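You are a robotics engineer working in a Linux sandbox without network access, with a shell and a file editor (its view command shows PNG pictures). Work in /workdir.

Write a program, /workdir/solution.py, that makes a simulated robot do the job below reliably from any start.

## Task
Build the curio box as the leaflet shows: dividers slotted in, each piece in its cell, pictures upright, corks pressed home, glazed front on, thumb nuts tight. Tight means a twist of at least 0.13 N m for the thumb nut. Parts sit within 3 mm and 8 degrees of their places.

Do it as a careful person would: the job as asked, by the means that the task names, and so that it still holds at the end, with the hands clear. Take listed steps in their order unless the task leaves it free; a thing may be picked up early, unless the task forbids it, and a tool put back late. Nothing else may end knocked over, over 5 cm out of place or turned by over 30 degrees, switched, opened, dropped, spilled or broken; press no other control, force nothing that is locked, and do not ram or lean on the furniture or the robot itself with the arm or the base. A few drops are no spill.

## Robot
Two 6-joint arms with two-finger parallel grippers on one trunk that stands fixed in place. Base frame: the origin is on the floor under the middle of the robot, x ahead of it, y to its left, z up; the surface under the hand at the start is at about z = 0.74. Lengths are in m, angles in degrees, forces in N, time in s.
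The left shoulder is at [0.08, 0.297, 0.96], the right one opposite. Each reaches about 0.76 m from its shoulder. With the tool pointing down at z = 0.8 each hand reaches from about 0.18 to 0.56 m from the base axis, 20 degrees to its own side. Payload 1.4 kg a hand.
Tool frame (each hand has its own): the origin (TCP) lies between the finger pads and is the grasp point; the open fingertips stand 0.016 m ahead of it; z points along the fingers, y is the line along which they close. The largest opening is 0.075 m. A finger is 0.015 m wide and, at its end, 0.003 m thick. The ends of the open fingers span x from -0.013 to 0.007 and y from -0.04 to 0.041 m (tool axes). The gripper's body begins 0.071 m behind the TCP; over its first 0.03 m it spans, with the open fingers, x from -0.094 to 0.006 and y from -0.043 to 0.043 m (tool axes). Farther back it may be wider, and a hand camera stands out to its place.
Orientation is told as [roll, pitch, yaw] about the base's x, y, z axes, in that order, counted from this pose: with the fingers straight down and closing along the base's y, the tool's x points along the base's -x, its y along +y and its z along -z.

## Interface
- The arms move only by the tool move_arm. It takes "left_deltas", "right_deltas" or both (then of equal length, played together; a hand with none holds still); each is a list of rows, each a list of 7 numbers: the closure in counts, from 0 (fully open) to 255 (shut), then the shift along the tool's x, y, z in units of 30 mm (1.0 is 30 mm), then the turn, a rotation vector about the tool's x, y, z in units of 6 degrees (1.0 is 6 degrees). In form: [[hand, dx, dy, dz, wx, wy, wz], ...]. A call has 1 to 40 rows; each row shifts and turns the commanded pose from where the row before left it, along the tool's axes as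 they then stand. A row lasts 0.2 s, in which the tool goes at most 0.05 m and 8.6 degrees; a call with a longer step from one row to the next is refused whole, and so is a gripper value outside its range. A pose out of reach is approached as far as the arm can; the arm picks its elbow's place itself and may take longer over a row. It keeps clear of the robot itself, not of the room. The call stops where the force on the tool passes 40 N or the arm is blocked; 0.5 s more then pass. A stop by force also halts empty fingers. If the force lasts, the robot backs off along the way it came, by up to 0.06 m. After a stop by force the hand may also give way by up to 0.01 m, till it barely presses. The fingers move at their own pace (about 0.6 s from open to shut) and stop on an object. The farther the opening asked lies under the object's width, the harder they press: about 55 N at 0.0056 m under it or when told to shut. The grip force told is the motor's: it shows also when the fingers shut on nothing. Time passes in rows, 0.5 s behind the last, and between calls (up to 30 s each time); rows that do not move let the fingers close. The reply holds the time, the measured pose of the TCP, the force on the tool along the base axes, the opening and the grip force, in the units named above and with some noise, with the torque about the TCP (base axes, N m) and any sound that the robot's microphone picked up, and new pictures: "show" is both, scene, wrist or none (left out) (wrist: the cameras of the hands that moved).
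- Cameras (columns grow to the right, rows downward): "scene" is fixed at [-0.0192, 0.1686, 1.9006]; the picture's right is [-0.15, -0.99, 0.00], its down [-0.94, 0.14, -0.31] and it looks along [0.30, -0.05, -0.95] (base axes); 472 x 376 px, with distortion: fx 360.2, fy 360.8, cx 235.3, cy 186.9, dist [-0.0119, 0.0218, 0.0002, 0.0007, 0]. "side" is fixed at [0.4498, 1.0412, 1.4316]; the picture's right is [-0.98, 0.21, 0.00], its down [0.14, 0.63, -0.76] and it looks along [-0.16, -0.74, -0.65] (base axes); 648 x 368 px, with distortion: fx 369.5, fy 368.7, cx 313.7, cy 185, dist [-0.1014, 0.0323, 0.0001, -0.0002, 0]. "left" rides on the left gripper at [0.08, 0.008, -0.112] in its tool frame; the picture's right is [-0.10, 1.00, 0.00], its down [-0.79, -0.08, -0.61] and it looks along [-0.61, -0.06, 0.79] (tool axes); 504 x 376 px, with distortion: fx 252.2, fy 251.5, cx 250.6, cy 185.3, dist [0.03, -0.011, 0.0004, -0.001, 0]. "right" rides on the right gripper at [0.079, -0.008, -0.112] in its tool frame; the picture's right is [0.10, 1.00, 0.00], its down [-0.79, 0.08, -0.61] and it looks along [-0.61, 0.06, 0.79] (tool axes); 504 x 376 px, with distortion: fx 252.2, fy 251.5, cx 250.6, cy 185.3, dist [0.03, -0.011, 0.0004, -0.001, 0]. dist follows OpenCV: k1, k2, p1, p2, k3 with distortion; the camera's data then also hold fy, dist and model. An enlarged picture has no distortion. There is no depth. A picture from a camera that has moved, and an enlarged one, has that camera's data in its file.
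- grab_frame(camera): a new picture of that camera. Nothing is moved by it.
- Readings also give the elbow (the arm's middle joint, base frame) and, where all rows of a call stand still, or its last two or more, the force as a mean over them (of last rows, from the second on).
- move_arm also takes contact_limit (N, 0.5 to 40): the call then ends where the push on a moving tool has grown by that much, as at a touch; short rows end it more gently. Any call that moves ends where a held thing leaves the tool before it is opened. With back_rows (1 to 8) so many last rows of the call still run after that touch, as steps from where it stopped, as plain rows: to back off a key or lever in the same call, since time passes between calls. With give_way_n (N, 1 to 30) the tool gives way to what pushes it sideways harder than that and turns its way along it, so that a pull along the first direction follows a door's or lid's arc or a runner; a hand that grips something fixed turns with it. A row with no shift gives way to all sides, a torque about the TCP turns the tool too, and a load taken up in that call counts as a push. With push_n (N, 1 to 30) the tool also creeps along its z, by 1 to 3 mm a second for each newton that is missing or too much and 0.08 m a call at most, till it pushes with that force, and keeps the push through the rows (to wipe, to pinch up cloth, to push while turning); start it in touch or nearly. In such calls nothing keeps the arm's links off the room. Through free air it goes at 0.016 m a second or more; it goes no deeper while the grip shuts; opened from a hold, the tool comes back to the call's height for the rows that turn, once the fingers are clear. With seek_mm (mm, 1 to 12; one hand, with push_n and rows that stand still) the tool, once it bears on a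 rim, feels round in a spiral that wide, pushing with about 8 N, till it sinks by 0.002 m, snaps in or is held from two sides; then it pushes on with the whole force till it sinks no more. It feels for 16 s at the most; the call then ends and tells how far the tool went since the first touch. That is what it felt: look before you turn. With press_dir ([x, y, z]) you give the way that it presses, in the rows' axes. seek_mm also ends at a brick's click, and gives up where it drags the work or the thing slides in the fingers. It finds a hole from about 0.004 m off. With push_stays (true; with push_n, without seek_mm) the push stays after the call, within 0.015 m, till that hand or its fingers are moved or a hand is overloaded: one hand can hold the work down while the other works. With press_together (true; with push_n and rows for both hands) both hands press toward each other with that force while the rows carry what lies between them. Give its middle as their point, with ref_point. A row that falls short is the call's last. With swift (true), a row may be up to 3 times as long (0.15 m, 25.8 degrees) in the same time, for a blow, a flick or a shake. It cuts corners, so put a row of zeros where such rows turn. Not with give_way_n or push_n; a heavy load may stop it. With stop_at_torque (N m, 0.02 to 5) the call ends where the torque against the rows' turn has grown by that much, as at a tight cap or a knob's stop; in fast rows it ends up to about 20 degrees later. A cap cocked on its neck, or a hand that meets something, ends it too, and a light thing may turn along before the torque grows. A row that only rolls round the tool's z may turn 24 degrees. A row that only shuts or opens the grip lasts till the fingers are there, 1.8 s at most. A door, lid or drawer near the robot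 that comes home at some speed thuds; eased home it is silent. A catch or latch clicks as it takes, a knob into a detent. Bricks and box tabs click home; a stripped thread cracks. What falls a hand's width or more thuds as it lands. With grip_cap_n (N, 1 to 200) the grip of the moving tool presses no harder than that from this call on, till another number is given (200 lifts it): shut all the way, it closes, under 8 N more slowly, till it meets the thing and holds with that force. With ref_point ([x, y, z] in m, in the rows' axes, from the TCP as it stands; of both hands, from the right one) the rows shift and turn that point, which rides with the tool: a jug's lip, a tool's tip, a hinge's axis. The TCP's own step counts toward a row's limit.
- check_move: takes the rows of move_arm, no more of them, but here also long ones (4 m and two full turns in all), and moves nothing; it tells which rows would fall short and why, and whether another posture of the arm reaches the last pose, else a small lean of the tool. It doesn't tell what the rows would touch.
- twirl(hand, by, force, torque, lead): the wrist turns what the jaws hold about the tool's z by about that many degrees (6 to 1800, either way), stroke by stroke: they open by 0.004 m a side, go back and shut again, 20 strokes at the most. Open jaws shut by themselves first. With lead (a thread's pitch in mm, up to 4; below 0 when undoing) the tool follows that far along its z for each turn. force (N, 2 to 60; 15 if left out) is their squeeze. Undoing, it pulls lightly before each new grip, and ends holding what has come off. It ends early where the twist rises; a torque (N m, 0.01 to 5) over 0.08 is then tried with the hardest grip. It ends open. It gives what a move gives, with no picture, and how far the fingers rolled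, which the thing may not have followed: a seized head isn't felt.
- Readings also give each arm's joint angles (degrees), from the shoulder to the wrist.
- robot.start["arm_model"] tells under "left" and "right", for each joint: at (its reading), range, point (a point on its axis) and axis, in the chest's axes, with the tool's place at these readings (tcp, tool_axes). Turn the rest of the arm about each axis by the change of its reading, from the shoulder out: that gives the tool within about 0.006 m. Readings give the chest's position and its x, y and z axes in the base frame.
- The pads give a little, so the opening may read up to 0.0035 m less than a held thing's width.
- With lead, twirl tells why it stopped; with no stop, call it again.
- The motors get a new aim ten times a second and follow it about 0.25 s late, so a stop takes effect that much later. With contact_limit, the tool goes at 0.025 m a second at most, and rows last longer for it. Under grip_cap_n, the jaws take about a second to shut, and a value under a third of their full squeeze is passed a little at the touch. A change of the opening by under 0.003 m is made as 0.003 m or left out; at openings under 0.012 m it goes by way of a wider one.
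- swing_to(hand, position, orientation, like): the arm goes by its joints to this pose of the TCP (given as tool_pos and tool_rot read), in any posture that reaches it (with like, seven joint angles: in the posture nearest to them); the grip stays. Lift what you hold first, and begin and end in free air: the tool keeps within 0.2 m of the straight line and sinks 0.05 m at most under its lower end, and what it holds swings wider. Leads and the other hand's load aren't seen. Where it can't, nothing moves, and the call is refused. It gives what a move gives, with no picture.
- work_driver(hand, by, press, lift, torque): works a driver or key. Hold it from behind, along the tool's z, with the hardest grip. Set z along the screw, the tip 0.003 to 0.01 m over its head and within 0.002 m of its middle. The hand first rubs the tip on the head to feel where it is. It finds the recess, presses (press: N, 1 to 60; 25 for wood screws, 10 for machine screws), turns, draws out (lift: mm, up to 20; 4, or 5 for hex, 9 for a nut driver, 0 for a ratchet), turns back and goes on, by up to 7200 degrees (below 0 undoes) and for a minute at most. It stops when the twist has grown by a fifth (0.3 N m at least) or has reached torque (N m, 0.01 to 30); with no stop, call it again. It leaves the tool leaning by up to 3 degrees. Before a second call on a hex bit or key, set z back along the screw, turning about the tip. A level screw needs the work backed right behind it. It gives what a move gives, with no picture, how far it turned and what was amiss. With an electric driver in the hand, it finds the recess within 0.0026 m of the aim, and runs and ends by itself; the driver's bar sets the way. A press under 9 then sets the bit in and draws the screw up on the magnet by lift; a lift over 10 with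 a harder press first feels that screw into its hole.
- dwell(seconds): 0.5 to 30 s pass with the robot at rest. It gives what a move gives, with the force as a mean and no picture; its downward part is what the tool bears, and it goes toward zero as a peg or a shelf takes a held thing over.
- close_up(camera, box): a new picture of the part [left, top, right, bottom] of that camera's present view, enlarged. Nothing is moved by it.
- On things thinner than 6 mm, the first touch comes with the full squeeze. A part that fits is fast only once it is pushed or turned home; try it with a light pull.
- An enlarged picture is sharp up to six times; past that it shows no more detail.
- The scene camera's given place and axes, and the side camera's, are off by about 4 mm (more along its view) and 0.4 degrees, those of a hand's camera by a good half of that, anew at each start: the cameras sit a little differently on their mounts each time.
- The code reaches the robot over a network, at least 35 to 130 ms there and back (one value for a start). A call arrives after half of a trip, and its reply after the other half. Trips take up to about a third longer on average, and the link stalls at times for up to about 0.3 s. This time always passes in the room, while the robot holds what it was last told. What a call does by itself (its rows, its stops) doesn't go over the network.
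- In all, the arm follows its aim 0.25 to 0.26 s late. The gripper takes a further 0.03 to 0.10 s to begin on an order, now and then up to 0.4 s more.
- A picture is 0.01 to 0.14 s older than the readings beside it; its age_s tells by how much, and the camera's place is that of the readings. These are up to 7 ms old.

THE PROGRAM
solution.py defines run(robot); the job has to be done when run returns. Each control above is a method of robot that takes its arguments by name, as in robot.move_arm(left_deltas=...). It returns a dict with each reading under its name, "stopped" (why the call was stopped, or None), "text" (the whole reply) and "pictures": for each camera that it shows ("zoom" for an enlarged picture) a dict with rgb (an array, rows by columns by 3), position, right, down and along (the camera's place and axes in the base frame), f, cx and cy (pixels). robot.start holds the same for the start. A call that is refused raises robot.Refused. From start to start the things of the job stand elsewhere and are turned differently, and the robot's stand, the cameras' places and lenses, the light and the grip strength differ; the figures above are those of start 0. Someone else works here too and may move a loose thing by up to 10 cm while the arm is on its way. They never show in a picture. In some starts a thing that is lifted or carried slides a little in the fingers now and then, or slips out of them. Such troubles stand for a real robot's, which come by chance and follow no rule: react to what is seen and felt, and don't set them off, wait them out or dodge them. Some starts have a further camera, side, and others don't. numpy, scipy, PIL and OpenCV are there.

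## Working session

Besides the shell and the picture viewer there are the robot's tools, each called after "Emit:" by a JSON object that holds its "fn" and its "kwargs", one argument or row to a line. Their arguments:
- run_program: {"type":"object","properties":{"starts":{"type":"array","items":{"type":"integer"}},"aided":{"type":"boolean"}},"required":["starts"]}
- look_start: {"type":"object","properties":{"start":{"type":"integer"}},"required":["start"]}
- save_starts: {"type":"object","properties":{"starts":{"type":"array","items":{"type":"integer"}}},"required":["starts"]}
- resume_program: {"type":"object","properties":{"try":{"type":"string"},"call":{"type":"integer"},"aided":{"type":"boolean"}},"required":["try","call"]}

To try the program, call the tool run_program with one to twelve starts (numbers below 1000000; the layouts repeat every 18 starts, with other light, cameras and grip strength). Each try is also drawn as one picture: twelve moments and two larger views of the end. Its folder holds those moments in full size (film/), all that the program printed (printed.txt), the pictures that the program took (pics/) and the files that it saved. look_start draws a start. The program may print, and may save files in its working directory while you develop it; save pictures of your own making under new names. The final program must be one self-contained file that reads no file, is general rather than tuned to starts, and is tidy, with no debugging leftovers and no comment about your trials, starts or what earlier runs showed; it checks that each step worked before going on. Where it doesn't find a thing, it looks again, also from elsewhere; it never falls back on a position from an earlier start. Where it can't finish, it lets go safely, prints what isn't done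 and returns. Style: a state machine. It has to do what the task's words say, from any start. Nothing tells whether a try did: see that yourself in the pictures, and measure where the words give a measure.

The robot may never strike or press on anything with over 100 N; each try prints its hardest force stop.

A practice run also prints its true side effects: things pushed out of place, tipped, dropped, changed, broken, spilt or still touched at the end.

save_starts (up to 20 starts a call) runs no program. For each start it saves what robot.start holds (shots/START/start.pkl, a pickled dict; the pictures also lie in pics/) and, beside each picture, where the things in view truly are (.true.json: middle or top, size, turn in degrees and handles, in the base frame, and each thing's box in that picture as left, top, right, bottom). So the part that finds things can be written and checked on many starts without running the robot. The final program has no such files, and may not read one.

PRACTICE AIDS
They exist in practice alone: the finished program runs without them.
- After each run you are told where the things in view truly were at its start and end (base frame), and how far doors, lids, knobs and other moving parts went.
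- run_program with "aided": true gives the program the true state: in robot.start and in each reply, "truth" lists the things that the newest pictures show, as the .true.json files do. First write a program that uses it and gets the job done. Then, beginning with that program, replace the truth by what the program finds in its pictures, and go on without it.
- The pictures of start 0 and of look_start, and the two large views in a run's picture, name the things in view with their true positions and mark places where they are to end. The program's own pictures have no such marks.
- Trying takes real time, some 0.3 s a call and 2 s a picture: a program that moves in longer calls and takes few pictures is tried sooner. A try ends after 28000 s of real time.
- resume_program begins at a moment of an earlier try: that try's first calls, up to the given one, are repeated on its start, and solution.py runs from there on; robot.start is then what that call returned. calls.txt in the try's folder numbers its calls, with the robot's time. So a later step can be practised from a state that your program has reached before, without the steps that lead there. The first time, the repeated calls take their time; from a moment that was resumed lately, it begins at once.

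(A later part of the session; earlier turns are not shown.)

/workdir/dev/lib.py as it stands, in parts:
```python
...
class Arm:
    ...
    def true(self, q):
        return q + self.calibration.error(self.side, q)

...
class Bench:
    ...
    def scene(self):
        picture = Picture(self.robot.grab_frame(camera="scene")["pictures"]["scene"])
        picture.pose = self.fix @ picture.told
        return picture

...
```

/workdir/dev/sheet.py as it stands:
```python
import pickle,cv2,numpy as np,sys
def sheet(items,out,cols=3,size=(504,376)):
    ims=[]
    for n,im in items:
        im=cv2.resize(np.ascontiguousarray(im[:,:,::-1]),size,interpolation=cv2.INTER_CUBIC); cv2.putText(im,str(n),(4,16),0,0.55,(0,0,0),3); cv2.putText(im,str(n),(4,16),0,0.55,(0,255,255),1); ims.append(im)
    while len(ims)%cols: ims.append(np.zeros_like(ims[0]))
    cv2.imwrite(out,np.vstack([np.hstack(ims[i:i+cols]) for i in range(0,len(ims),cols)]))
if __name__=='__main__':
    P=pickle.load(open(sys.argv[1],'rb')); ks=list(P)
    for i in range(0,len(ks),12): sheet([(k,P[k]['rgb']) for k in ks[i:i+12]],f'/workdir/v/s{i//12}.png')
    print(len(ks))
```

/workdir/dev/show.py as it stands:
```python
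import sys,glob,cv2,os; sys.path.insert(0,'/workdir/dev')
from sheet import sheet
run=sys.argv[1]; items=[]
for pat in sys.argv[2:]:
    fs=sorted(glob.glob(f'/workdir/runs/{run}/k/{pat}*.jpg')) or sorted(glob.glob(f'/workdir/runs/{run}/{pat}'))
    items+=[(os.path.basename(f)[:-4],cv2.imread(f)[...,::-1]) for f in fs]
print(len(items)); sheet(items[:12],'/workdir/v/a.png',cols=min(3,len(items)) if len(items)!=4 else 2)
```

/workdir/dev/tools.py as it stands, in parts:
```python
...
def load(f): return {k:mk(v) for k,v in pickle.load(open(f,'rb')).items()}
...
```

```bash
cd /workdir; sed -n 796,880p runs/043_start18/log.txt | grep -v "look\|surprise\|TEXT" | cut -c1-160; tail -5 runs/043_start18/printed.txt; ls runs/043_start18/k | tr '\n' ' '
```

```text
== survey cork call 671 t 842 cpu 68 mem 255
find_case 0.85 0.92 [2.6 -0.3 0.0 | -0.1 -0.0 -0.0] [-0.0 0.0 0.0 | -0.1 -0.0 -0.0]
assign 8 (red reel) [0.6 0.8 0.8]
== search cork call 688 t 842 cpu 71 mem 263
  search [286.3 526.2 752.0] 12
    kept k/0691_search
assign 0 (red reel) [0.6]
  search [549.5 531.8 752.0] 11
    kept k/0694_search
assign 0 (red reel) [0.6]
  search [295.0 645.0 752.0] 9
    kept k/0697_search
assign 0 (red reel) [0.6]
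  search [423.3 158.3 752.0] 9
    kept k/0701_search
assign 0 (red reel) [0.6]
  search [363.8 388.1 752.0] 8
    kept k/0705_search
assign 0 (red reel) [0.6]
  search [405.0 -75.0 752.0] 7
    kept k/0709_search
assign 0 (red reel) [0.6]
  search [430.7 289.3 752.0] 7
    kept k/0712_search
assign 0 (red reel) [0.6]
  search [255.0 377.5 752.0] 6
    kept k/0716_search
assign 0 (red reel) [0.6]
  search [450.0 -255.0 752.0] 5
    kept k/0720_search
assign 0 (red reel) [0.6]
  search [435.0 472.5 752.0] 4
    kept k/0724_search
assign 0 (red reel) [0.6]
  search [410.0 45.0 752.0] 3
    kept k/0727_search
assign 0 (red reel) [0.6]
== choose cork call 727 t 938 cpu 75 mem 263
disturbed 1.00 [200.8 271.5 746.2]
== survey cork call 728 t 938 cpu 75 mem 263
find_case 0.85 0.92 [2.7 -0.3 0.0 | -0.1 -0.0 -0.0] [0.0 -0.0 0.0 | -0.1 -0.0 -0.0]
assign 8 (red reel) [0.6 0.8 0.8]
== search cork call 746 t 944 cpu 78 mem 263
  search [286.3 526.2 752.0] 12
    kept k/0749_search
assign 0 (red reel) [0.6]
  search [549.5 531.8 752.0] 11
    kept k/0752_search
assign 0 (red reel) [0.6]
cork: it doesn't go in
cork: the jaws haven't shut on it
Not done: cork, red reel, black reel, watch block, bee block, fish block, glazed front, thumb nut, thumb nut, thumb nut, thumb nut
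0056_search.jpg 0056_search.pkl 0059_search.jpg 0059_search.pkl 0062_search.jpg 0062_search.pkl 0065_search.jpg 0065_search.pkl 0068_search.jpg 0068_search.pkl 0072_search.jpg 0072_search.pkl 0075_search.jpg 0075_search.pkl 0079_search.jpg 0079_search.pkl 0083_search.jpg 0083_search.pkl 0087_search.jpg 0087_search.pkl 0090_search.jpg 0090_search.pkl 0093_search.jpg 0093_search.pkl 0113_large.jpg 0113_large.pkl 0159_rack.jpg 0159_rack.pkl 0167_rack.jpg 0167_rack.pkl 0174_large.jpg 0174_large.pkl 0226_large.jpg 0226_large.pkl 0272_rack.jpg 0272_rack.pkl 0286_large.jpg 0286_large.pkl 0404_search.jpg 0404_search.pkl 0407_search.jpg 0407_search.pkl 0410_search.jpg 0410_search.pkl 0414_search.jpg 0414_search.pkl 0418_search.jpg 0418_search.pkl 0422_search.jpg 0422_search.pkl 0425_search.jpg 0425_search.pkl 0429_search.jpg 0429_search.pkl 0433_search.jpg 0433_search.pkl 0437_search.jpg 0437_search.pkl 0440_search.jpg 0440_search.pkl 0451_close.jpg 0451_close.pkl 0504_hover.jpg 0504_hover.pkl 0602_close.jpg 0602_close.pkl 0691_search.jpg 0691_search.pkl 0694_search.jpg 0694_search.pkl 0697_search.jpg 0697_search.pkl 0701_search.jpg 0701_search.pkl 0705_search.jpg 0705_search.pkl 0709_search.jpg 0709_search.pkl 0712_search.jpg 0712_search.pkl 0716_search.jpg 0716_search.pkl 0720_search.jpg 0720_search.pkl 0724_search.jpg 0724_search.pkl 0727_search.jpg 0727_search.pkl 0749_search.jpg 0749_search.pkl 0752_search.jpg 0752_search.pkl 0755_search.jpg 0755_search.pkl 0759_search.jpg 0759_search.pkl 0763_search.jpg 0763_search.pkl 0767_search.jpg 0767_search.pkl 0770_search.jpg 0770_search.pkl 0774_search.jpg 0774_search.pkl 0778_search.jpg 0778_search.pkl 0782_search.jpg 0782_search.pkl 0785_search.jpg 0785_search.pkl 0807_search.jpg 0807_search.pkl 0810_search.jpg 0810_search.pkl 0813_search.jpg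 0813_search.pkl 0817_search.jpg 0817_search.pkl 0821_search.jpg 0821_search.pkl 0825_search.jpg 0825_search.pkl 0828_search.jpg 0828_search.pkl 0832_search.jpg 0832_search.pkl 0836_search.jpg 0836_search.pkl 0840_search.jpg 0840_search.pkl 0843_search.jpg 0843_search.pkl 0865_search.jpg 0865_search.pkl 0868_search.jpg 0868_search.pkl 0871_search.jpg 0871_search.pkl 0875_search.jpg 0875_search.pkl 0879_search.jpg 0879_search.pkl 0883_search.jpg 0883_search.pkl 0886_search.jpg 0886_search.pkl 0890_search.jpg 0890_search.pkl 0894_search.jpg 0894_search.pkl 0898_search.jpg 0898_search.pkl 0901_search.jpg 0901_search.pkl 0923_search.jpg 0923_search.pkl 0926_search.jpg 0926_search.pkl 0929_search.jpg 0929_search.pkl 0933_search.jpg 0933_search.pkl 0937_search.jpg 0937_search.pkl 0941_search.jpg 0941_search.pkl 0944_search.jpg 0944_search.pkl 0948_search.jpg 0948_search.pkl 0952_search.jpg 0952_search.pkl 0956_search.jpg 0956_search.pkl 0959_search.jpg 0959_search.pkl 0981_search.jpg 0981_search.pkl 0984_search.jpg 0984_search.pkl 0987_search.jpg 0987_search.pkl 0991_search.jpg 0991_search.pkl 0995_search.jpg 0995_search.pkl 0999_search.jpg 0999_search.pkl 1002_search.jpg 1002_search.pkl 1006_search.jpg 1006_search.pkl 1010_search.jpg 1010_search.pkl 1014_search.jpg 1014_search.pkl 1017_search.jpg 1017_search.pkl 1039_search.jpg 1039_search.pkl 1042_search.jpg 1042_search.pkl 1045_search.jpg 1045_search.pkl 1049_search.jpg 1049_search.pkl 1053_search.jpg 1053_search.pkl 1057_search.jpg 1057_search.pkl 1060_search.jpg 1060_search.pkl 1064_search.jpg 1064_search.pkl 1068_search.jpg 1068_search.pkl 1072_search.jpg 1072_search.pkl 1075_search.jpg 1075_search.pkl 1097_search.jpg 1097_search.pkl 1100_search.jpg 1100_search.pkl 1103_search.jpg 1103_search.pkl 1107_search.jpg 1107_search.pkl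 1111_search.jpg 1111_search.pkl 1115_search.jpg 1115_search.pkl 1118_search.jpg 1118_search.pkl 1122_search.jpg 1122_search.pkl 1126_search.jpg 1126_search.pkl 1130_search.jpg 1130_search.pkl 1133_search.jpg 1133_search.pkl 
```

View /workdir/runs/043_start18/film.png

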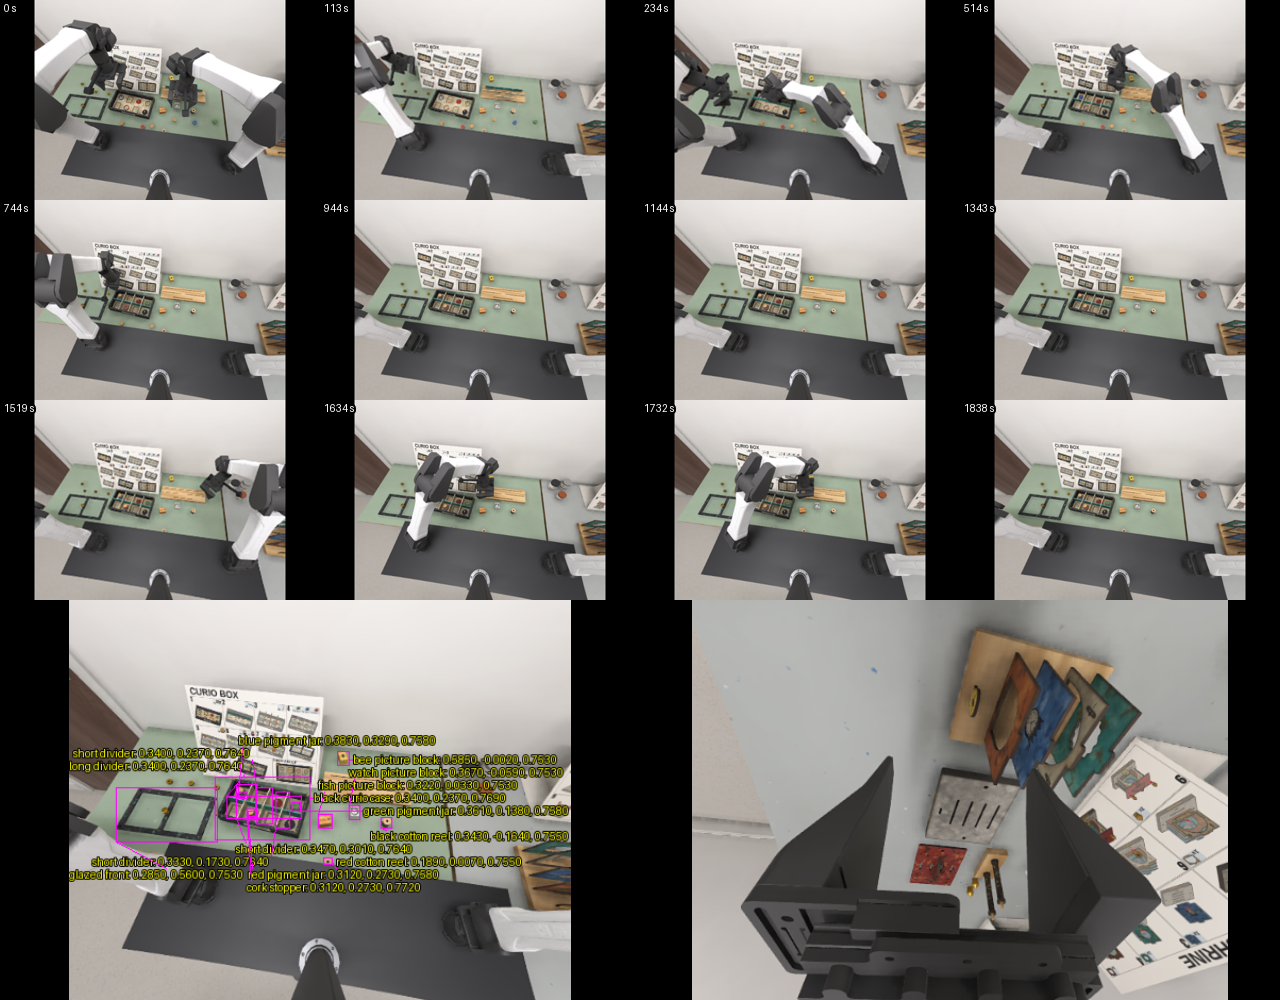

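```bash
cd /workdir; grep -n "assign\|disturbed\|== survey\|== search" runs/043_start18/log.txt | awk '!/assign 0/' | head -12 | cut -c1-150; cat src/p7*.py; python3 - <<'EOF'
import json,glob
for f in glob.glob('shots/0/pics/*scene.true.json'):
    T=json.load(open(f)); T=T if isinstance(T,list) else T.get('things',T)
    for t in T: print(t['name'],t['centre'])
EOF
```

```text
1:== survey long divider call 0 t 0 cpu 0 mem 105
5:assign 13 (red jar red reel) [0.6 0.7 0.8]
79:== search long divider call 52 t 98 cpu 9 mem 249
449:== survey red jar call 383 t 480 cpu 41 mem 249
452:assign 13 (red reel) [0.6 0.8 0.9]
453:== search red jar call 401 t 484 cpu 44 mem 255
798:== survey cork call 671 t 842 cpu 68 mem 255
800:assign 8 (red reel) [0.6 0.8 0.8]
801:== search cork call 688 t 842 cpu 71 mem 263
864:disturbed 1.00 [200.8 271.5 746.2]
865:== survey cork call 728 t 938 cpu 75 mem 263
868:assign 8 (red reel) [0.6 0.8 0.8]


# ---------------------------------------------------------------------------------------------
# Finding things on the mat

BENCH = np.array([[0.12, -0.66], [0.88, 0.84]])


def tint(colour, mat=MAT):
    """How a colour differs from the mat's: two shares of hue and a lesser one of brightness."""
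    r, g, b = np.moveaxis(np.log((colour + 25.0) / (np.asarray(mat) + 25.0)), -1, 0)
    return np.stack([r - g, b - g, 0.4 * (r + g + b) / 3], -1).astype(np.float32)


def mat_colour(colours):
    """Of the hues that many of these colours have, the greenest is the mat's."""
    colours = colours[colours.max(-1) > 60]
    if len(colours) < 100:
        return np.array(MAT, float)
    hues = np.clip(np.round(tint(colours)[:, :2] / 0.01), -60, 60).astype(int) + 60
    counts = cv2.GaussianBlur(np.histogram2d(*hues.T, bins=np.arange(122))[0], (0, 0), 1.5)
    modes = np.argwhere((counts == cv2.dilate(counts, np.ones((7, 7)))) & (counts > 0.2 * counts.max()))
    return np.median(colours[norm(hues - modes[modes.sum(1).argmin()]) < 4], axis=0)


class Overview:
    """The tints that one camera sees over a part of the table, as a map in the plane of the small parts."""
    CELL, LEVEL = 1.5 * MM, TABLE_Z + 12 * MM

    def __init__(self, pictures, area, hiding=()):
        self.pictures, self.eye = pictures, pictures[0].pose[:3, 3]
        x, y = np.meshgrid(*(np.arange(low, high, self.CELL) for low, high in area.T), indexing="ij")
        self.points = np.dstack([x, y, 0 * x + self.LEVEL])
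        whole = pictures[0].sample(pictures[0].pixels(self.points))
        self.seen, colour = pictures[0].inside(pictures[0].pixels(self.points)), whole.copy()
        for tile in pictures[1:]:
            pixels = tile.pixels(self.points)
            inside = tile.inside(pixels, 1) & self.seen
            if inside.sum() > 100:
                values = tile.sample(pixels)[inside]
                colour[inside] = values * np.median((whole[inside] + 1) / (values + 1), axis=0)
        self.hide(hiding)
        tints = tint(colour * MAT / mat_colour(colour[self.seen][::5]))
        plain = (self.seen & (norm(tints[..., :2]) < 0.06) & (abs(tints[..., 2]) < 0.2)).astype(np.float32)
        sums = cv2.blur(np.dstack([tints * plain[..., None], plain]), (75, 75))
        self.tints = tints - sums[..., :3] / (sums[..., 3:] + 0.03)
        self.bare = self.seen & (norm(self.tints * [1, 1, 0.4]) < 0.07)

    def outline(self):
        """Points around the mat."""
        patches = np.argwhere(cv2.erode(self.bare.astype(np.uint8), np.ones((13, 13))))
        if len(patches) < 100:
            raise Trouble("the mat isn't seen")
        return self.points[tuple(cv2.convexHull(patches.astype(np.int32))[:, 0].T)]

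    def keep_to(self, outline):
        """Leaves out what lies beyond an outline, and returns its inside."""
        inside = cv2.fillConvexPoly(np.zeros(self.seen.shape, np.uint8), self.cell(outline)[:, ::-1].astype(np.int32), 1)
        self.seen &= cv2.dilate(inside, np.ones((13, 13))) > 0
        return inside

    def hide(self, bodies, margin=2):
        """Leaves out what these bodies cover."""
        covered = np.zeros(self.seen.shape, np.uint8)
        for corners in (apply(pose, solid.corners()) for pose, solids in bodies for solid in solids):
            reach = (self.LEVEL - self.eye[2]) / np.minimum(corners[:, 2:] - self.eye[2], -5 * MM)
            cells = self.cell(self.eye + (corners - self.eye) * reach)
            cv2.fillConvexPoly(covered, cv2.convexHull(cells[:, ::-1].astype(np.int32)), 1)
        self.seen = self.seen & (cv2.dilate(covered, np.ones((2 * margin + 1,) * 2)) == 0)

    def cell(self, points):
        return np.round((points[..., :2] - self.points[0, 0, :2]) / self.CELL).astype(int)

    def share(self, mask, point):
        """How much of a small patch around the point, as the camera sees it, the mask holds."""
        i, j = np.clip(self.cell(self.eye + (point - self.eye) * (self.LEVEL - self.eye[2]) / (point - self.eye)[2]),
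                       4, np.subtract(mask.shape, 5))
        return mask[i - 4:i + 5, j - 4:j + 5].mean()

    def render(self, pose, solids, step):
        """The model's tints on a patch of the map, where it covers it, and the patch's first cell."""
        corners = apply(pose, np.vstack([solid.corners() for solid in solids]))
        cells = self.cell(self.eye + (corners - self.eye) * (self.LEVEL - self.eye[2]) / (corners[:, 2:] - self.eye[2]))
        first = cells.min(0) - 3 * step
        x, y = np.meshgrid(*(self.points[0, 0, k] + np.arange(first[k], cells[:, k].max() + 4 * step, step) * self.CELL
                             for k in range(2)), indexing="ij")
        rays = np.c_[x.ravel(), y.ravel(), 0 * x.ravel() + self.LEVEL] - self.eye
        colour = cast([(pose, solids)], self.eye, rays)[0].reshape(*x.shape, 3)
        cover = cv2.dilate(np.isfinite(colour[..., 0]).astype(np.float32), np.ones((5, 5)))
        return cv2.GaussianBlur(np.nan_to_num(tint(colour)), (0, 0), 0.6), cover, first

    def match(self, pose, solids, reach, step=1):
        """Slides the model up to `reach`. Gives its best likeness to the map, up to 1, and its pose there."""
        (model, cover, first), slide = self.render(pose, solids, step), int(reach / self.CELL / step)
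        rows, columns = (first[k] + np.arange(-slide, model.shape[k] + slide) * step for k in range(2))
        i, j = np.ix_(np.clip(rows, 0, self.seen.shape[0] - 1), np.clip(columns, 0, self.seen.shape[1] - 1))
        known = (self.seen[i, j] & (i == rows[:, None]) & (j == columns)).astype(np.float32)
        tints = self.tints[i, j] * known[..., None]
        if solids is LEAFLET:
            tints, model = (known * ~self.bare[i, j])[..., None], np.minimum(norm(model) / 0.1, 1)[..., None]
        common, own, other = (cv2.matchTemplate(a, b, cv2.TM_CCORR) for a, b in (
            (tints, model), (0.3 + 0.7 * known, (model**2).sum(-1)), ((tints**2).sum(-1), cover)))
        likeness = 2 * common / (own + other + 1e-6)
        best = np.array(np.unravel_index(likeness.argmax(), likeness.shape))
        return float(likeness.max()), shifted(pose, np.r_[(best - slide) * step * self.CELL, 0])

    def best(self, poses, solids, reach, step=1):
        return max((self.match(pose, solids, reach, step) for pose in poses), key=lambda match: match[0])

    def find_large(self, solids, before=None, turns=18):
        """The likeness and the pose of a large thing. Of its two ways round, it keeps the one that it had `before`."""
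        middle, yaw = self.points.mean((0, 1)), 0.0 if before is None else yaw_of(before)
        pose = self.best([on_table(*middle[:2], yaw + wrap(k * np.pi / turns, np.pi)) for k in range(turns)], solids, 0.75, 4)[1]
        flips = (0, np.pi) if before is None else (0,)
        pose = self.best([pose @ at(yaw=flip + a * DEG) for flip in flips for a in (-4, 0, 4)], solids, 0.05, 3)[1]
        return self.best([pose @ at(yaw=a * DEG) for a in (-2, -1, 0, 1, 2)], solids, 0.012, 2)

    def find_small(self, models):
        """For each spot on the mat that is as large as a part, the likeness and the pose of each model."""
        foreign = ~self.bare & self.seen
        foreign = cv2.morphologyEx(foreign.astype(np.uint8), cv2.MORPH_CLOSE, np.ones((3, 3)))
        depth = cv2.GaussianBlur(cv2.distanceTransform(foreign, cv2.DIST_L2, 5), (0, 0), 2) * self.CELL
        spots = []
        for i, j in np.argwhere((depth > 3.5 * MM) & (depth == cv2.dilate(depth, np.ones((15, 15))))):
            here, spot = on_table(*self.points[i, j, :2]), {}
            for name, solids in models.items():
                spot[name] = self.match(here, solids, 12 * MM)
                if "block" in name and depth[i, j] > 7 * MM and spot[name][0] > 0.4:
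                    pose = self.best([spot[name][1] @ at(yaw=a) for a in ROUND[:12]], solids, 5 * MM)[1]
                    spot[name] = self.best([pose @ at(yaw=a * DEG) for a in range(-6, 7, 3)], solids, 3 * MM)
            spots.append((*max(spot.values(), key=lambda match: match[0]), spot))
        spots.sort(key=lambda spot: -spot[0])
        return [spot for k, (likeness, pose, spot) in enumerate(spots)
                if likeness > 0.55 and all(gap_xy(pose, better[1]) > 19 * MM for better in spots[:k])]


def scan(robot, whole, area):
    """The scene camera's picture, followed by close-ups that cover the area at about a pixel a millimetre."""
    x, y = np.meshgrid(*(np.arange(low, high, 0.02) for low, high in area.T))
    points = np.c_[x.ravel(), y.ravel(), 0 * x.ravel() + TABLE_Z]
    pixels = whole.pixels(points)
    pixels = pixels[whole.inside(pixels)]
    size = whole.size / np.clip(norm(points.mean(0) - whole.pose[:3, 3]) / whole.focal[0] / MM, 1, 6)
    pictures = [whole]
    if len(pixels):
        low, span = pixels.min(0), np.ptp(pixels, axis=0)
        counts = np.maximum(np.ceil(span / (0.92 * size)), 1)
        for index in np.unique(np.minimum((pixels - low) // ((span + 1) / counts), counts - 1), axis=0):
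            corner = np.clip(low + (index + 0.5) * span / counts - size / 2, 0, whole.size - size)
            pictures.append(enlarged(robot, "scene", whole, corner, corner + size))
    return pictures


def read_block(picture, pose, name):
    """Which way the drawing on a block's top lies: how well it matches at best, and the block's pose for that."""
    drawing = np.array([[float(digit) for digit in row] for row in DRAWINGS[name.split()[0]].split()], np.float32)
    drawing = cv2.resize(drawing, None, fx=2, fy=2, interpolation=cv2.INTER_CUBIC)
    x, y = np.meshgrid(np.arange(-14.5, 15) * 1.25, np.arange(18.5, -19, -1) * 1.25)
    options = []
    for turn in np.add.outer([0, 90, 180, 270], [-6, 0, 6]).ravel() * DEG:
        turned = pose @ at(yaw=turn)
        blue = picture.sample(picture.pixels(apply(turned, np.dstack([x, y, 0 * x + 26]) * MM)))[..., 2]
        likeness = cv2.matchTemplate(cv2.GaussianBlur(blue, (0, 0), 0.7), drawing, cv2.TM_CCOEFF_NORMED)
        row, column = np.unravel_index(likeness.argmax(), likeness.shape)
        options.append((float(likeness.max()), turned @ at((column - 5) * 1.25 * MM, (5 - row) * 1.25 * MM)))
    return max(options, key=lambda option: option[0])
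black curio case [0.34, 0.237, 0.769]
long divider [0.501, -0.095, 0.762]
short divider [0.467, -0.015, 0.762]
short divider [0.467, -0.175, 0.762]
short divider [0.433, -0.095, 0.762]
red pigment jar [0.199, 0.138, 0.751]
blue pigment jar [0.271, -0.177, 0.751]
green pigment jar [0.293, -0.305, 0.751]
red cotton reel [0.189, 0.007, 0.755]
black cotton reel [0.343, -0.164, 0.755]
fish picture block [0.322, 0.033, 0.753]
bee picture block [0.585, -0.002, 0.753]
watch picture block [0.367, -0.059, 0.753]
glazed front [0.285, 0.56, 0.753]
cork stopper [0.211, 0.083, 0.748]
cork stopper [0.204, 0.272, 0.748]
```

```bash
cd /workdir; cat src/p5*.py; sed -n 215,240p runs/043_start22/log.txt | grep -v "head pan" | cut -c1-170
```

```text
# ---------------------------------------------------------------------------------------------
# Free space

class Terrain:
    """A height map of what stands on the table, widened by several margins. Well beyond the mat, all counts as taken."""
    MARGINS = (1, 2, 4, 7, 12)
    ORIGIN, SHAPE = np.array([0.0, -0.8]), (1000, 1700)

    def __init__(self, bodies, leaflet=on_table(0.8, 0), mat=np.array([[0.9, -0.8], [0.9, 0.9]])):
        heights = np.zeros(self.SHAPE, np.uint8)
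        footprints = [apply(pose, solid.corners()) for pose, solids in bodies for solid in solids]
        footprints += [apply(leaflet, block_hull((x, 200), (-215, 215), (0, (x + 4) * 1.73)).corners())
                       for x in range(0, 150, 4)]
        for corners in sorted(footprints, key=lambda corners: corners[:, 2].max()):
            outline = cv2.convexHull(np.round((corners[:, :2] - self.ORIGIN)[:, ::-1] / MM * 8).astype(np.int32))
            cv2.fillConvexPoly(heights, outline, min((corners[:, 2].max() - TABLE_Z) / MM, 255), shift=3)
        heights[:165, 360:1240] = 123
        for shoulder in SHOULDER.values():
            cv2.circle(heights, np.round((shoulder[:2] - self.ORIGIN)[::-1] / MM).astype(int).tolist(), 64, 254, -1)
        right, left = (mat[:, 1].min() - 0.12 - self.ORIGIN[1]) / MM, (mat[:, 1].max() + 0.12 - self.ORIGIN[1]) / MM
        heights[240:, :max(int(right), 0)] = heights[240:, int(left):] = 210
        heights[int(max(mat[:, 0].max(), leaflet[0, 3] + 0.19) / MM) + 10:] = 255
        self.maps = [cv2.dilate(heights, cv2.getStructuringElement(cv2.MORPH_ELLIPSE, (2 * m + 1, 2 * m + 1)))
                     for m in self.MARGINS]

    def clearance(self, points, least=0):
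        """The widest margin, in mm, by which all points stay beside what is higher than they are."""
        i, j = np.clip(np.round((points[:, :2] - self.ORIGIN) / MM), 0, np.subtract(self.SHAPE, 1)).astype(int).T
        height = np.minimum((points[:, 2] - TABLE_Z) / MM, 255)
        for margin, heights in list(zip(self.MARGINS, self.maps))[::-1]:
            if margin >= least and (height > heights[i, j]).all():
                return margin
        return 0

    def shows(self, eye, point):
        """Whether the line of sight passes over everything."""
        return self.clearance(np.linspace(point, eye, 40)) > 0


@functools.lru_cache(maxsize=None)
def hand_points(width_mm):
    """Points on the hand in the tool frame; those far from the fingertips stand out by a margin."""
    fingers = np.vstack([hull.edges()[0] for hull in finger_models(width_mm)])
    fingers[:, 0] *= np.where((fingers[:, 0] < 0) & (fingers[:, 2] < 0), 1.18, 1)
    points = [fingers[fingers[:, 2] > -30 * MM], fingers[::6]]
    points += [part for hull in (PALM, WRIST, CAMERA) for part in (hull.edges()[0], hull.corners())]
    return np.vstack(points)


def arm_points(arm, q):
    """Points under the forearm and the wrist."""
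    places = forward(arm.side, arm.true(q))[1]
    spine = np.vstack([np.linspace(places[2], places[3], 6), places[4]])
    return (spine[:, None] + 0.035 * np.array([[1, 0, -1], [-1, 0, -1], [0, 1, -1], [0, -1, -1]])).reshape(-1, 3)


def body_points(arm, q):
    """Points on the hand, its load and the arm at these joint readings."""
    hand = np.vstack([hand_points(int(arm.width / MM))[::3], arm.load])
    return np.vstack([apply(arm.calibration.tool(arm.side, q), hand), arm_points(arm, q)])


def arm_body(arm):
    """The whole arm as a body that hides things."""
    places = forward(arm.side, arm.true(arm.q))[1]
    cube = block_hull(*[(-45, 45)] * 3).corners()
    links = [Hull(np.vstack([a + cube, b + cube]) / MM) for a, b in zip(places[1:], places[2:])]
    return np.eye(4), links + [Posed(arm.pose, solid) for solid in arm.hand()[1] + [WRIST, CAMERA]]


def plan_swing(arm, goal, terrain, other):
    """Joint waypoints from where the arm is to `goal`, drawn back as far as it takes to pass freely."""
    others = cKDTree(body_points(other, other.q))

    def apart(points):
        return others.query(points[::4], distance_upper_bound=0.1)[0].min()

    def free(a, b):
        count = int(np.abs(b - a).max() / (3 * DEG)) + 2
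        for k in range(1, count):
            q = a + (b - a) * k / count
            room = 15 * MM * min(1.0, np.abs(q - arm.q).max() / (12 * DEG), np.abs(q - goal).max() / (12 * DEG))
            world = body_points(arm, q)
            if apart(world) < berth:
                return False
            if not terrain.clearance(world - UP * room, least=7 if room > 14 * MM else 1):
                return False
        return True

    def retreats(q):
        """Places to draw back to from these joint readings: straight up, or by the shoulder."""
        up = [arm.angles(raised(arm.calibration.tool(arm.side, q), height)) for height in (0.04, 0.08, 0.13)]
        back = [np.clip(q + angle * DEG * np.array([0, -1, 0.45, 0.4, 0, 0]), JOINT_LOW + 0.1, JOINT_HIGH - 0.1)
                for angle in (12, 24, 40, 60)]
        return [q] + [via for via in up + back if arm.slack(via) > 2 * DEG and free(q, via)]

    berth = min(0.07, *(0.85 * apart(body_points(arm, q)) for q in (arm.q, goal)))
    if free(arm.q, goal):
        return [goal]
    routes = [[arm.q, a, b, goal] for a, b in itertools.product(retreats(arm.q), retreats(goal))]
    for _, a, b, _ in sorted(routes, key=lambda route: np.abs(np.diff(route, axis=0)).max(1).sum()):
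        if free(a, b):
            return [via for via in (a, b) if via is not arm.q and via is not goal] + [goal]
    return None


def looking_at(arm, point, axes, distance, row=-0.25):
    """The tool pose with these axes that shows the point over the fingertips."""
    mount = arm.calibration.mounts[arm.side]
    return frame(axes, point - axes @ apply(mount, np.array([0, row, 1]) * distance))


def bearing(side, point):
    return np.arctan2(point[1] - SHOULDER[side][1], point[0] - SHOULDER[side][0])


def viewpoints(arms, points, terrain):
    """Arms and tool poses whose camera shows these points, the best first."""
    middle, options = points.mean(0), []
    for arm, yaw, lean, distance in itertools.product(arms, (0, -25, 25, -50, 50), (25, 10, 40, 55), (0.2, 0.27, 0.36)):
        pose = looking_at(arm, middle, pointing(bearing(arm.side, middle) + yaw * DEG, lean * DEG), distance)
        q = arm.angles(pose)
        if arm.slack(q) > 4 * DEG and terrain.clearance(body_points(arm, q) - UP * 0.025, 12):
            eye = (pose @ arm.calibration.mounts[arm.side])[:3, 3]
            seen = np.mean([terrain.shows(eye, point) for point in points])
            options.append((seen - distance + 0.5 * unit(eye - middle)[2] - 0.1 * abs(q[0]), arm, pose))
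    return [option[1:] for option in sorted(options, key=lambda option: -option[0])]
  look [-0.9 -0.8 44.6 | -0.3 2.9 0.2] (0.79 606) [0.7 -0.5 -0.4]
  large 0.95 154 [0.7 -0.0 0.4 | 0.1 0.0 -0.0]
  look [-1.3 0.9 41.0 | -0.1 3.2 -0.2] (0.79 588) [-3.1 -6.1 0.9]
  large 0.97 150 [-0.7 0.0 -0.6 | -0.1 0.0 -0.0]
  look [-1.7 -0.3 45.0 | -0.2 3.3 -0.1] (0.80 605) [0.0 -1.5 0.9]
  large 0.95 150 [-0.1 0.0 0.0 | -0.0 -0.1 0.0]
  look [-0.1 -0.4 41.6 | -0.0 3.1 0.2] (0.79 583) [-0.5 -0.3 1.2]
  large 0.97 141 [-0.1 0.0 -0.2 | -0.0 -0.0 -0.0]
  look [0.2 -1.0 34.9 | 0.1 3.1 0.2] (0.79 545) [-0.8 -0.8 0.5]
  large 0.95 138 [-0.1 0.0 0.0 | -0.1 -0.0 -0.1]
  look [0.4 -0.5 31.3 | 0.3 2.3 -0.2] (0.77 534) [-1.1 -0.9 -0.8]
  large 0.96 121 [0.2 0.0 0.3 | 0.1 -0.0 -0.1]
  look [0.2 -0.4 21.8 | 0.8 1.0 -0.2] (0.76 525) [-0.9 -2.1 -0.3]
  large 0.45 101 [0.3 -0.2 0.4 | 0.5 0.3 0.1]
    kept k/0340_large
  look [0.1 -0.7 12.7 | 1.1 0.4 -1.0] (0.76 510) [-1.0 -2.2 1.6]
    kept k/0342_sight
TROUBLE short divider the hand's camera doesn't show the case where it was
== recover short divider call 342 t 340 cpu 62 mem 247
TROUBLE short divider the right arm has no free way
== recover short divider call 344 t 346 cpu 63 mem 247
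TROUBLE short divider the right arm has no free way
== recover short divider call 345 t 347 cpu 63 mem 247
TROUBLE short divider the right arm has no free way
== recover short divider call 345 t 347 cpu 64 mem 247
TROUBLE short divider the right arm has no free way
```

```bash
cd /workdir/dev; ls ../runs/043_start22/k | grep jpg | tr '\n' ' '; python3 show.py 043_start22 0340 0342; tail -22 ../runs/043_start22/moves.txt | cut -c1-170; cd ..; python3 - <<'EOF'
import json,glob,numpy as np
xs=[]
for s in range(18):
  for f in glob.glob(f'shots/{s}/pics/*.true.json'):
    T=json.load(open(f)); T=T if isinstance(T,list) else T.get('things',T)
    xs+=[(t['centre'][0],t['centre'][1],t['name'],s) for t in T if t['centre'][0]<0.215]
print(sorted(set(xs))[:30])
EOF
```

```text
0095_large.jpg 0167_large.jpg 0172_large.jpg 0236_large.jpg 0296_rack.jpg 0303_large.jpg 0340_large.jpg 0342_sight.jpg 2
313 r 7 c255  p [463.4 154.2 96.4] lag [-1.5 0.6 -2.7] q [57.3 57.0 0.0 67.4 12.5 133.8 41.6] F [-3.1 -6.1 0.9] w 2.0 51.0
317 r 7 c255  p [463.5 155.2 99.4] lag [-1.7 0.2 -3.9] q [57.3 56.9 0.0 66.7 13.2 133.8 41.6] F [0.0 -1.5 0.9] w 2.0 51.1
321 r 7 c255  p [462.4 155.1 96.3] lag [-0.9 0.1 -2.9] q [57.4 57.1 0.0 67.1 12.7 133.8 41.5] F [-0.5 -0.3 1.2] w 2.0 51.5
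325 r 3 c255  p [462.3 155.4 89.2] lag [-0.9 -0.2 -2.9] q [57.4 57.9 0.0 67.3 11.9 133.8 41.5] F [-0.8 -0.8 0.5] w 2.0 50.4
329 r 5 c255  p [463.0 155.7 85.6] lag [-3.6 -0.2 -5.9] q [57.3 58.9 0.0 65.4 14.0 133.4 42.5] F [-1.1 -0.9 -0.8] w 2.0 50.9
333 r 3 c255  p [465.2 155.0 77.0] lag [-2.2 0.6 -5.7] q [56.8 60.4 0.0 63.7 15.3 132.5 42.7] F [-0.9 -2.1 -0.3] w 2.0 50.5
337 r 3 c255  p [465.5 154.9 68.6] lag [-2.6 0.7 -6.5] q [56.8 61.3 0.0 63.8 14.4 132.4 42.7] F [-1.0 -2.2 1.6] w 2.0 51.1
341 r 3 c255  p [465.0 155.2 59.6] lag [-2.3 0.4 -6.0] q [56.8 61.9 0.0 65.0 12.1 132.2 42.6] F [0.0 -0.6 1.4] w 2.0 50.8
343 l 21 c0  p [112.2 583.8 258.7] lag [-2.1 0.3 1.0] q [-79.6 5.1 0.0 94.2 71.9 90.0 0.2] F [-0.5 0.8 -0.5] w 75.0 0.1
344 r 2 c255  p [464.7 154.0 101.2] lag [0.3 1.0 8.6] q [56.7 57.9 0.0 62.5 19.2 132.0 42.7] F [-3.9 -5.4 0.6] w 2.0 51.3
345 r 2 c255  p [463.8 153.0 146.9] lag [0.9 0.8 4.5] q [56.7 54.8 0.0 57.5 27.8 131.9 42.8] F [-3.7 -7.6 -0.9] w 2.0 50.8
346 r 15 c255  p [615.4 -286.6 98.6] lag [-1.1 1.9 -2.0] q [-7.3 51.2 0.0 71.0 30.2 47.5 -61.0] F [-0.4 -0.2 -0.3] w 2.0 50.9
347 r 3 c255  p [613.4 -285.7 70.9] lag [0.0 2.5 -0.2] q [-7.3 54.0 0.0 72.1 27.5 47.1 -61.6] F [-3.3 0.0 0.3] w 2.0 51.2
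348 r 1 c255  p [613.8 -284.8 67.7] lag [0.4 2.3 -0.7] q [-7.3 54.4 0.0 72.2 26.9 46.9 -61.5] F [-1.3 -0.4 0.2] w 2.0 50.9
349 r 1 c255  p [614.1 -284.4 67.2] lag [0.5 1.9 -1.3] q [-7.2 54.4 0.0 72.2 26.9 47.0 -61.8] F [-1.5 0.0 0.3] w 2.0 50.6
350 r 2 c255  p [613.5 -283.9 58.6] lag [1.3 1.1 -5.5] q [-7.2 55.0 0.0 73.4 24.7 46.9 -61.5] F [-4.0 0.5 1.8] w 2.0 51.4
351 r 1 c255  p [613.5 -283.5 57.9] lag [1.9 -0.1 -10.8] q [-7.2 55.1 0.0 73.4 24.5 46.8 -61.4] F [-3.8 0.4 3.5] w 2.0 51.2
352 r 1 c255  p [613.6 -283.4 56.0] lag [2.4 -1.3 -14.3] q [-7.4 55.6 0.0 73.3 24.3 46.1 -61.5] F [-10.0 0.8 6.3] w 2.0 50.9
353 r 1 c255  p [613.6 -283.5 57.8] lag [0.7 -0.3 -6.1] q [-7.4 55.4 0.0 73.2 24.5 46.0 -61.4] F [-2.0 -0.6 1.1] w 2.0 51.0
354 r 1 c201  p [616.7 -284.0 58.5] lag [-2.4 0.2 -6.8] q [-7.4 55.4 0.0 73.2 23.6 46.0 -61.4] F [-1.1 1.0 1.1] w 16.1 0.1
355 r 2 c201  p [616.4 -284.6 115.0] lag [0.3 0.9 4.1] q [-7.5 50.5 0.0 68.7 33.4 46.0 -61.4] F [-2.0 0.1 -2.1] w 16.1 0.0
356 r 28 c201  p [110.4 -582.4 257.0] lag [-0.3 -1.7 2.7] q [-80.0 4.4 0.0 95.3 71.1 89.9 0.2] F [0.4 2.0 -0.8] w 16.1 0.0
[(0.189, 0.007, 'red cotton reel', 0), (0.193, 0.077, 'blue pigment jar', 13), (0.195, -0.312, 'green pigment jar', 13), (0.199, 0.138, 'red pigment jar', 0), (0.204, 0.272, 'cork stopper', 0), (0.211, 0.083, 'cork stopper', 0)]
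```

View /workdir/v/a.png

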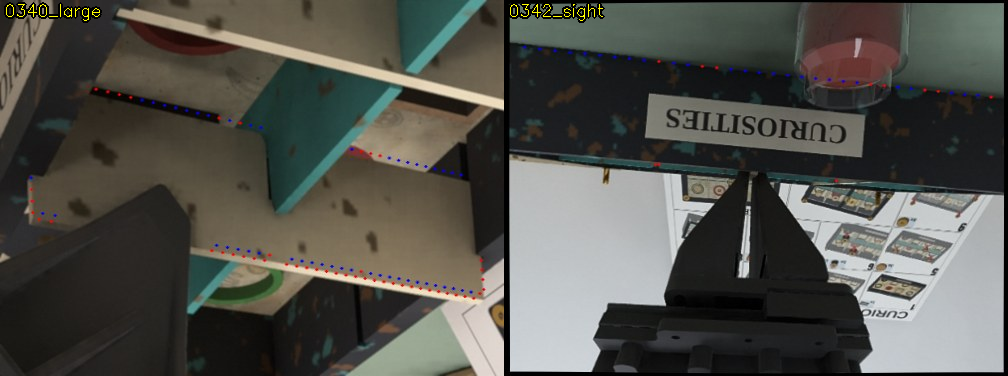

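```bash
cd /workdir; for s in 30 35; do echo "### $s"; grep -v "head pan\|look\|surprise\|large" runs/043_start$s/log.txt | grep -A28 -m1 "== choose.*reel call 1\|== approach watch\|== drag" | cut -c1-150 | head -0; grep -n "watch" runs/043_start$s/log.txt | head -12 | cut -c1-150;  grep -v "head pan" runs/043_start$s/log.txt | tail -22 | cut -c1-150; done; cat dev/sim.py; grep -v "head pan" runs/043_start25/log.txt | grep -B4 -A1 "fell short" | cut -c1-250
```

```text
### 30
606:== survey watch block call 966 t 1006 cpu 107 mem 247
609:== choose watch block call 983 t 1013 cpu 112 mem 256
611:== survey watch block call 984 t 1013 cpu 113 mem 256
614:== choose watch block call 1000 t 1013 cpu 117 mem 256
616:== survey watch block call 1001 t 1013 cpu 118 mem 256
619:== choose watch block call 1017 t 1013 cpu 123 mem 256
621:== finish watch block call 1018 t 1013 cpu 123 mem 256
  look [0.5 0.6 0.1 | 0.1 -0.2 -0.1] (0.67 227) [0.0 -0.2 3.1]
== check black reel call 963 t 1006 cpu 107 mem 247
  offset 0.97 87 [-0.1 -0.5 0.5 | -0.0 0.1 -0.0] (0.74 477)
  true ([95.4 -31.4 21.0] tilt 0 yaw -37.00 (0.75 0.78) case [0.1 0.5 0.0 | 0.0 0.0 -0.6])
== choose black reel call 965 t 1006 cpu 107 mem 247
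  route [748.6 23.7] None
== survey watch block call 966 t 1006 cpu 107 mem 247
find_case 0.77 0.77 [-0.9 -1.2 -0.0 | -0.0 -0.0 0.6] [-0.1 -0.6 -0.0 | -0.0 -0.0 -0.4]
assign 8 () [0.8 1.0 1.0]
== choose watch block call 983 t 1013 cpu 112 mem 256
  route [747.6 23.6] None
== survey watch block call 984 t 1013 cpu 113 mem 256
find_case 0.77 0.77 [-0.9 -1.2 -0.0 | -0.0 -0.0 0.0] [-0.0 0.0 -0.0 | -0.0 -0.0 0.0]
assign 8 () [0.8 1.0 1.0]
== choose watch block call 1000 t 1013 cpu 117 mem 256
  route [747.6 23.6] None
== survey watch block call 1001 t 1013 cpu 118 mem 256
find_case 0.77 0.77 [-0.9 -1.2 -0.0 | -0.0 -0.0 0.0] [0.0 0.0 -0.0 | -0.0 -0.0 0.0]
assign 8 () [0.8 1.0 1.0]
== choose watch block call 1017 t 1013 cpu 123 mem 256
  route [747.6 23.6] None
== finish watch block call 1018 t 1013 cpu 123 mem 256
### 35
591:== approach watch block call 946 t 1027 cpu 101 mem 257
592:  locate watch block {watch block: 0.66, bee block: -0.05, fish block: 0.14} [4.6 1.2 0.0 | 0.0 0.0 0.0]
593:  read {watch block: 0.78, bee block: 0.44, fish block: 0.31} [-1.8 0.6 0.0 | 0.0 0.0 -6.0]
598:== drag watch block call 951 t 1036 cpu 101 mem 257
609:== choose watch block call 971 t 1051 cpu 102 mem 257
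611:== approach watch block call 972 t 1051 cpu 103 mem 257
612:  locate watch block {watch block: 0.73, bee block: 0.18, fish block: 0.37} [-3.0 -8.2 0.0 | 0.0 0.0 0.0]
613:  read {watch block: 0.89, bee block: 0.31, fish block: 0.50} [-0.6 -6.7 0.0 | 0.0 0.0 6.0]
617:== drag watch block call 977 t 1055 cpu 103 mem 257
628:== choose watch block call 997 t 1071 cpu 103 mem 257
630:== approach watch block call 998 t 1071 cpu 104 mem 257
631:  locate watch block {watch block: 0.66, bee block: 0.13, fish block: 0.26} [2.6 -3.7 0.0 | 0.0 0.0 0.0]
  dragged ([684.0 -224.0 753.0] 0 138.00)
== choose watch block call 1022 t 1091 cpu 104 mem 257
  route [686.8 -225.2] (15.62 stage right 48.00 8.17 -0.00 [359.1 -30.6])
== approach watch block call 1023 t 1091 cpu 105 mem 257
  locate watch block {watch block: 0.69, bee block: 0.26, fish block: 0.45} [-20.0 2.6 0.0 | 0.0 0.0 0.0]
  read {watch block: 0.40, bee block: 0.42, fish block: 0.44} [-19.4 -3.8 0.0 | -0.0 -0.0 -96.0]
== survey watch block call 1027 t 1098 cpu 105 mem 257
find_case 0.78 0.74 [-1.4 0.2 -0.0 | -0.0 0.0 0.0] [-0.0 0.0 -0.0 | -0.0 0.0 0.0]
assign 7 () [0.7 1.0 1.0]
== choose watch block call 1045 t 1104 cpu 108 mem 257
  route [780.9 79.1] None
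== survey watch block call 1046 t 1104 cpu 108 mem 257
find_case 0.78 0.73 [-1.4 0.2 -0.0 | -0.0 0.0 0.0] [-0.0 -0.0 -0.0 | -0.0 0.0 0.0]
assign 7 () [0.8 1.0 1.0]
== choose watch block call 1063 t 1104 cpu 111 mem 264
  route [779.1 79.4] None
== survey watch block call 1064 t 1104 cpu 111 mem 264
find_case 0.78 0.73 [-1.4 0.2 -0.0 | -0.0 0.0 -0.0] [0.0 -0.0 -0.0 | -0.0 0.0 -0.0]
assign 7 () [0.8 1.0 1.0]
== choose watch block call 1081 t 1104 cpu 114 mem 266
  route [780.9 80.6] None
== finish watch block call 1082 t 1104 cpu 114 mem 266
from tools import *
DET=pickle.load(open('/workdir/dev/det.pkl','rb'))
def make(st):
    job=Job(FakeRobot(st)); b=job.bench; DEV['job']=job; DEV['log']=open('/dev/null','w')
    D,small=DET[st]; b.case=D['black curio case']; b.leaflet=D['leaf']; b.move_rack(D['long divider'])
    next(p for p in b.parts if p.kind=='front').pose=D['glazed front']
    for n,pose in small:
        p=next((p for p in b.parts if p.name==n and p.pose is None),None)
        if p: p.pose=pose
    x,y=np.meshgrid(np.arange(.2,.6,.03),np.arange(-.55,.7,.03)); b.spaces=np.c_[x.ravel(),y.ravel(),0*x.ravel()]
    b.mat=np.array([[b.leaflet[0,3]+.2,b.case[1,3]+y,.74] for y in (-.58,.57)])
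    return job,b
  large 0.94 167 [1.3 0.5 -1.0 | -0.1 0.5 -0.0]
    kept k/0283_large
  look [3.4 -3.6 76.1 | 0.0 -0.9 1.0] (0.85 607) [4.1 9.9 0.6]
    TEXT 284 right hand out of reach, approached as far as the arm can: row 3 (row 3: the arm would meet the other arm; short by 0.007 m and 1.0 degrees)
TROUBLE short divider the right arm stopped: it fell short
== recover short divider call 284 t 292 cpu 31 mem 251
--
  large 0.75 169 [1.1 0.2 -0.4 | -0.2 0.4 0.0]
    kept k/0472_large
  look [0.5 -1.2 75.5 | -0.3 -0.5 1.1] (0.84 638) [2.1 4.8 1.2]
    TEXT 473 right hand out of reach, approached as far as the arm can: row 2 (row 2: the arm would meet the other arm; short by 0.005 m and 1.0 degrees)
TROUBLE short divider the right arm stopped: it fell short
== recover short divider call 473 t 465 cpu 52 mem 251
```

```bash
cd /workdir; ls runs/043_start30/pics | tail -22 | tr '\n' ' '; ls runs/043_start35/k | grep jpg | tail -8 | tr '\n' ' '; cat dev/tools.py | head -60; cat dev/show.py
```

```text
979_zoom.json 979_zoom.png 981_right.json 981_right.png 982_right.json 982_right.png 983_zoom.json 983_zoom.png 986_right.json 986_right.png 988_right.json 988_right.png 990_right.json 990_right.png 992_right.json 992_right.png 994_right.json 994_right.png 996_right.json 996_right.png 998_right.json 998_right.png 0976_hover.jpg 0989_pull.jpg 0992_pull.jpg 0995_pull.jpg 1002_hover.jpg 1014_pull.jpg 1017_pull.jpg 1020_pull.jpg import sys; sys.path.insert(0,'/workdir/dev')
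from lib import *; import pickle,json,glob,time
from sheet import sheet
np.set_printoptions(precision=1,suppress=True,linewidth=200)
def mk(d):
    p=Picture.__new__(Picture); p.__dict__.update(d); p.grains={}; p.size=np.array(p.rgb.shape[1::-1]); p.smooth=cv2.GaussianBlur(p.rgb.astype(np.float32),(0,0),.7); return p
def load(f): return {k:mk(v) for k,v in pickle.load(open(f,'rb')).items()}
def overlay(p,pose,solids,scen,k=1,im=None,col=(255,0,0),blind=False):
    im=cv2.resize(p.rgb,None,fx=k,fy=k,interpolation=cv2.INTER_CUBIC) if im is None else im
    e=Edges(p,pose,solids,scen,blind)
    for u in (p.pixels(apply(pose,e.points))+.5)*k-.5: cv2.circle(im,(int(round(u[0]*8)),int(round(u[1]*8))),11,col,-1,cv2.LINE_AA,3)
    return im
def mmdeg(T):
    v=untwist(T); return np.r_[v[:3]/MM,v[3:]/DEG]
from scipy.optimize import least_squares
def bundle(fn,G,free,groups,widths=(8,5,3,2,2),gs=2.0,blind=False):
    """groups: [pictures,pose,scenery,sigma(6)] ; poses are updated in place"""
    G=dict(G); G0=dict(G); n=len(free); P0=[g[1] for g in groups]
    for w in widths:
        S=fn(G); SS=[fn({**G,k:G[k]+1e-5}) for k in free]; R=[];J=[];W=[]
        for i,g in enumerate(groups):
            for p in g[0]:
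                e=Edges(p,g[1],S,g[2],blind)
                if not len(e.points): continue
                e.measure(g[1],w); r,sl=e.linearise(g[1],g[1]); j=np.zeros((len(r),n+6*len(groups))); j[:,n+6*i:n+6*i+6]=sl*g[3]; eye=apply(inv(g[1]),p.pose[:3,3])
                for a,s in enumerate(SS):
                    q=np.vstack([o.edges(eye)[0] for o in s]); j[:,a]=((q[e.index]-e.points)*sl[:,:3]).sum(1)/1e-5
                R.append(r);J.append(j);W.append(e.weight)
        r,J,W=np.concatenate(R),np.vstack(J),np.concatenate(W); pr=np.r_[np.full(n,gs**-2),np.ones(6*len(groups))]
        x0=np.r_[[G[k]-G0[k] for k in free],np.concatenate([untwist(inv(a)@g[1])/g[3] for a,g in zip(P0,groups)])]; x=0*x0
        for it in range(5):
            V=W/(1+((r-J@x)/(.4*w/(1+.5*it)+.2))**2)**2; H=J.T@(J*V[:,None])+np.diag(pr); x=np.linalg.solve(H,J.T@(V*r)-pr*x0)
        for a,k in enumerate(free): G[k]+=x[a]
        for i,g in enumerate(groups): g[1]=g[1]@twist(x[n+6*i:n+6*i+6]*g[3])
    print({k:round(float(G[k]),2) for k in free},'inl',np.mean((np.abs(r-J@x)<1)&(W>.3)).round(2),len(r)); return G
def truths(s):
    T={}
    for cam in ('scene','side','left','right'):
        j=json.load(open(f'/workdir/shots/{s}/pics/000_{cam}.true.json'))
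        for t in (j if isinstance(j,list) else j['things']):
            L=T.setdefault(t['name'],[])
            if not any(u['centre']==t['centre'] for u in L): L.append(t)
    return T
NAMES={'jar':'{} pigment jar','reel':'{} cotton reel','block':'{} picture block'}
def tname(p): return NAMES[p.kind].format(p.name.split()[0]) if p.kind in NAMES else {'cork':'cork stopper','front':'glazed front'}.get(p.name,p.name)
class FakeRobot:
    def __init__(s,st): s.start=pickle.load(open(f'/workdir/shots/{st}/start.pkl','rb'))
LEAF=[(103,55),(114,124),(100,45),(137,61),(106,109),(102,50),(102,73),(116,62),(100,40),(122,60),(118,85),(106,79),(100,78),(100,41),(102,52),(133,50),(108,73),(112,118)]
def survey_dir(st): return {10:'/workdir/runs/011_start10',11:'/workdir/runs/018_start11'}.get(st) or glob.glob(f'/workdir/runs/03[12]_start{st}')[0]
import sys,glob,cv2,os; sys.path.insert(0,'/workdir/dev')
from sheet import sheet
run=sys.argv[1]; items=[]
for pat in sys.argv[2:]:
    fs=sorted(glob.glob(f'/workdir/runs/{run}/k/{pat}*.jpg')) or sorted(glob.glob(f'/workdir/runs/{run}/{pat}'))
    items+=[(os.path.basename(f)[:-4],cv2.imread(f)[...,::-1]) for f in fs]
print(len(items)); sheet(items[:12],'/workdir/v/a.png',cols=min(3,len(items)) if len(items)!=4 else 2)
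```

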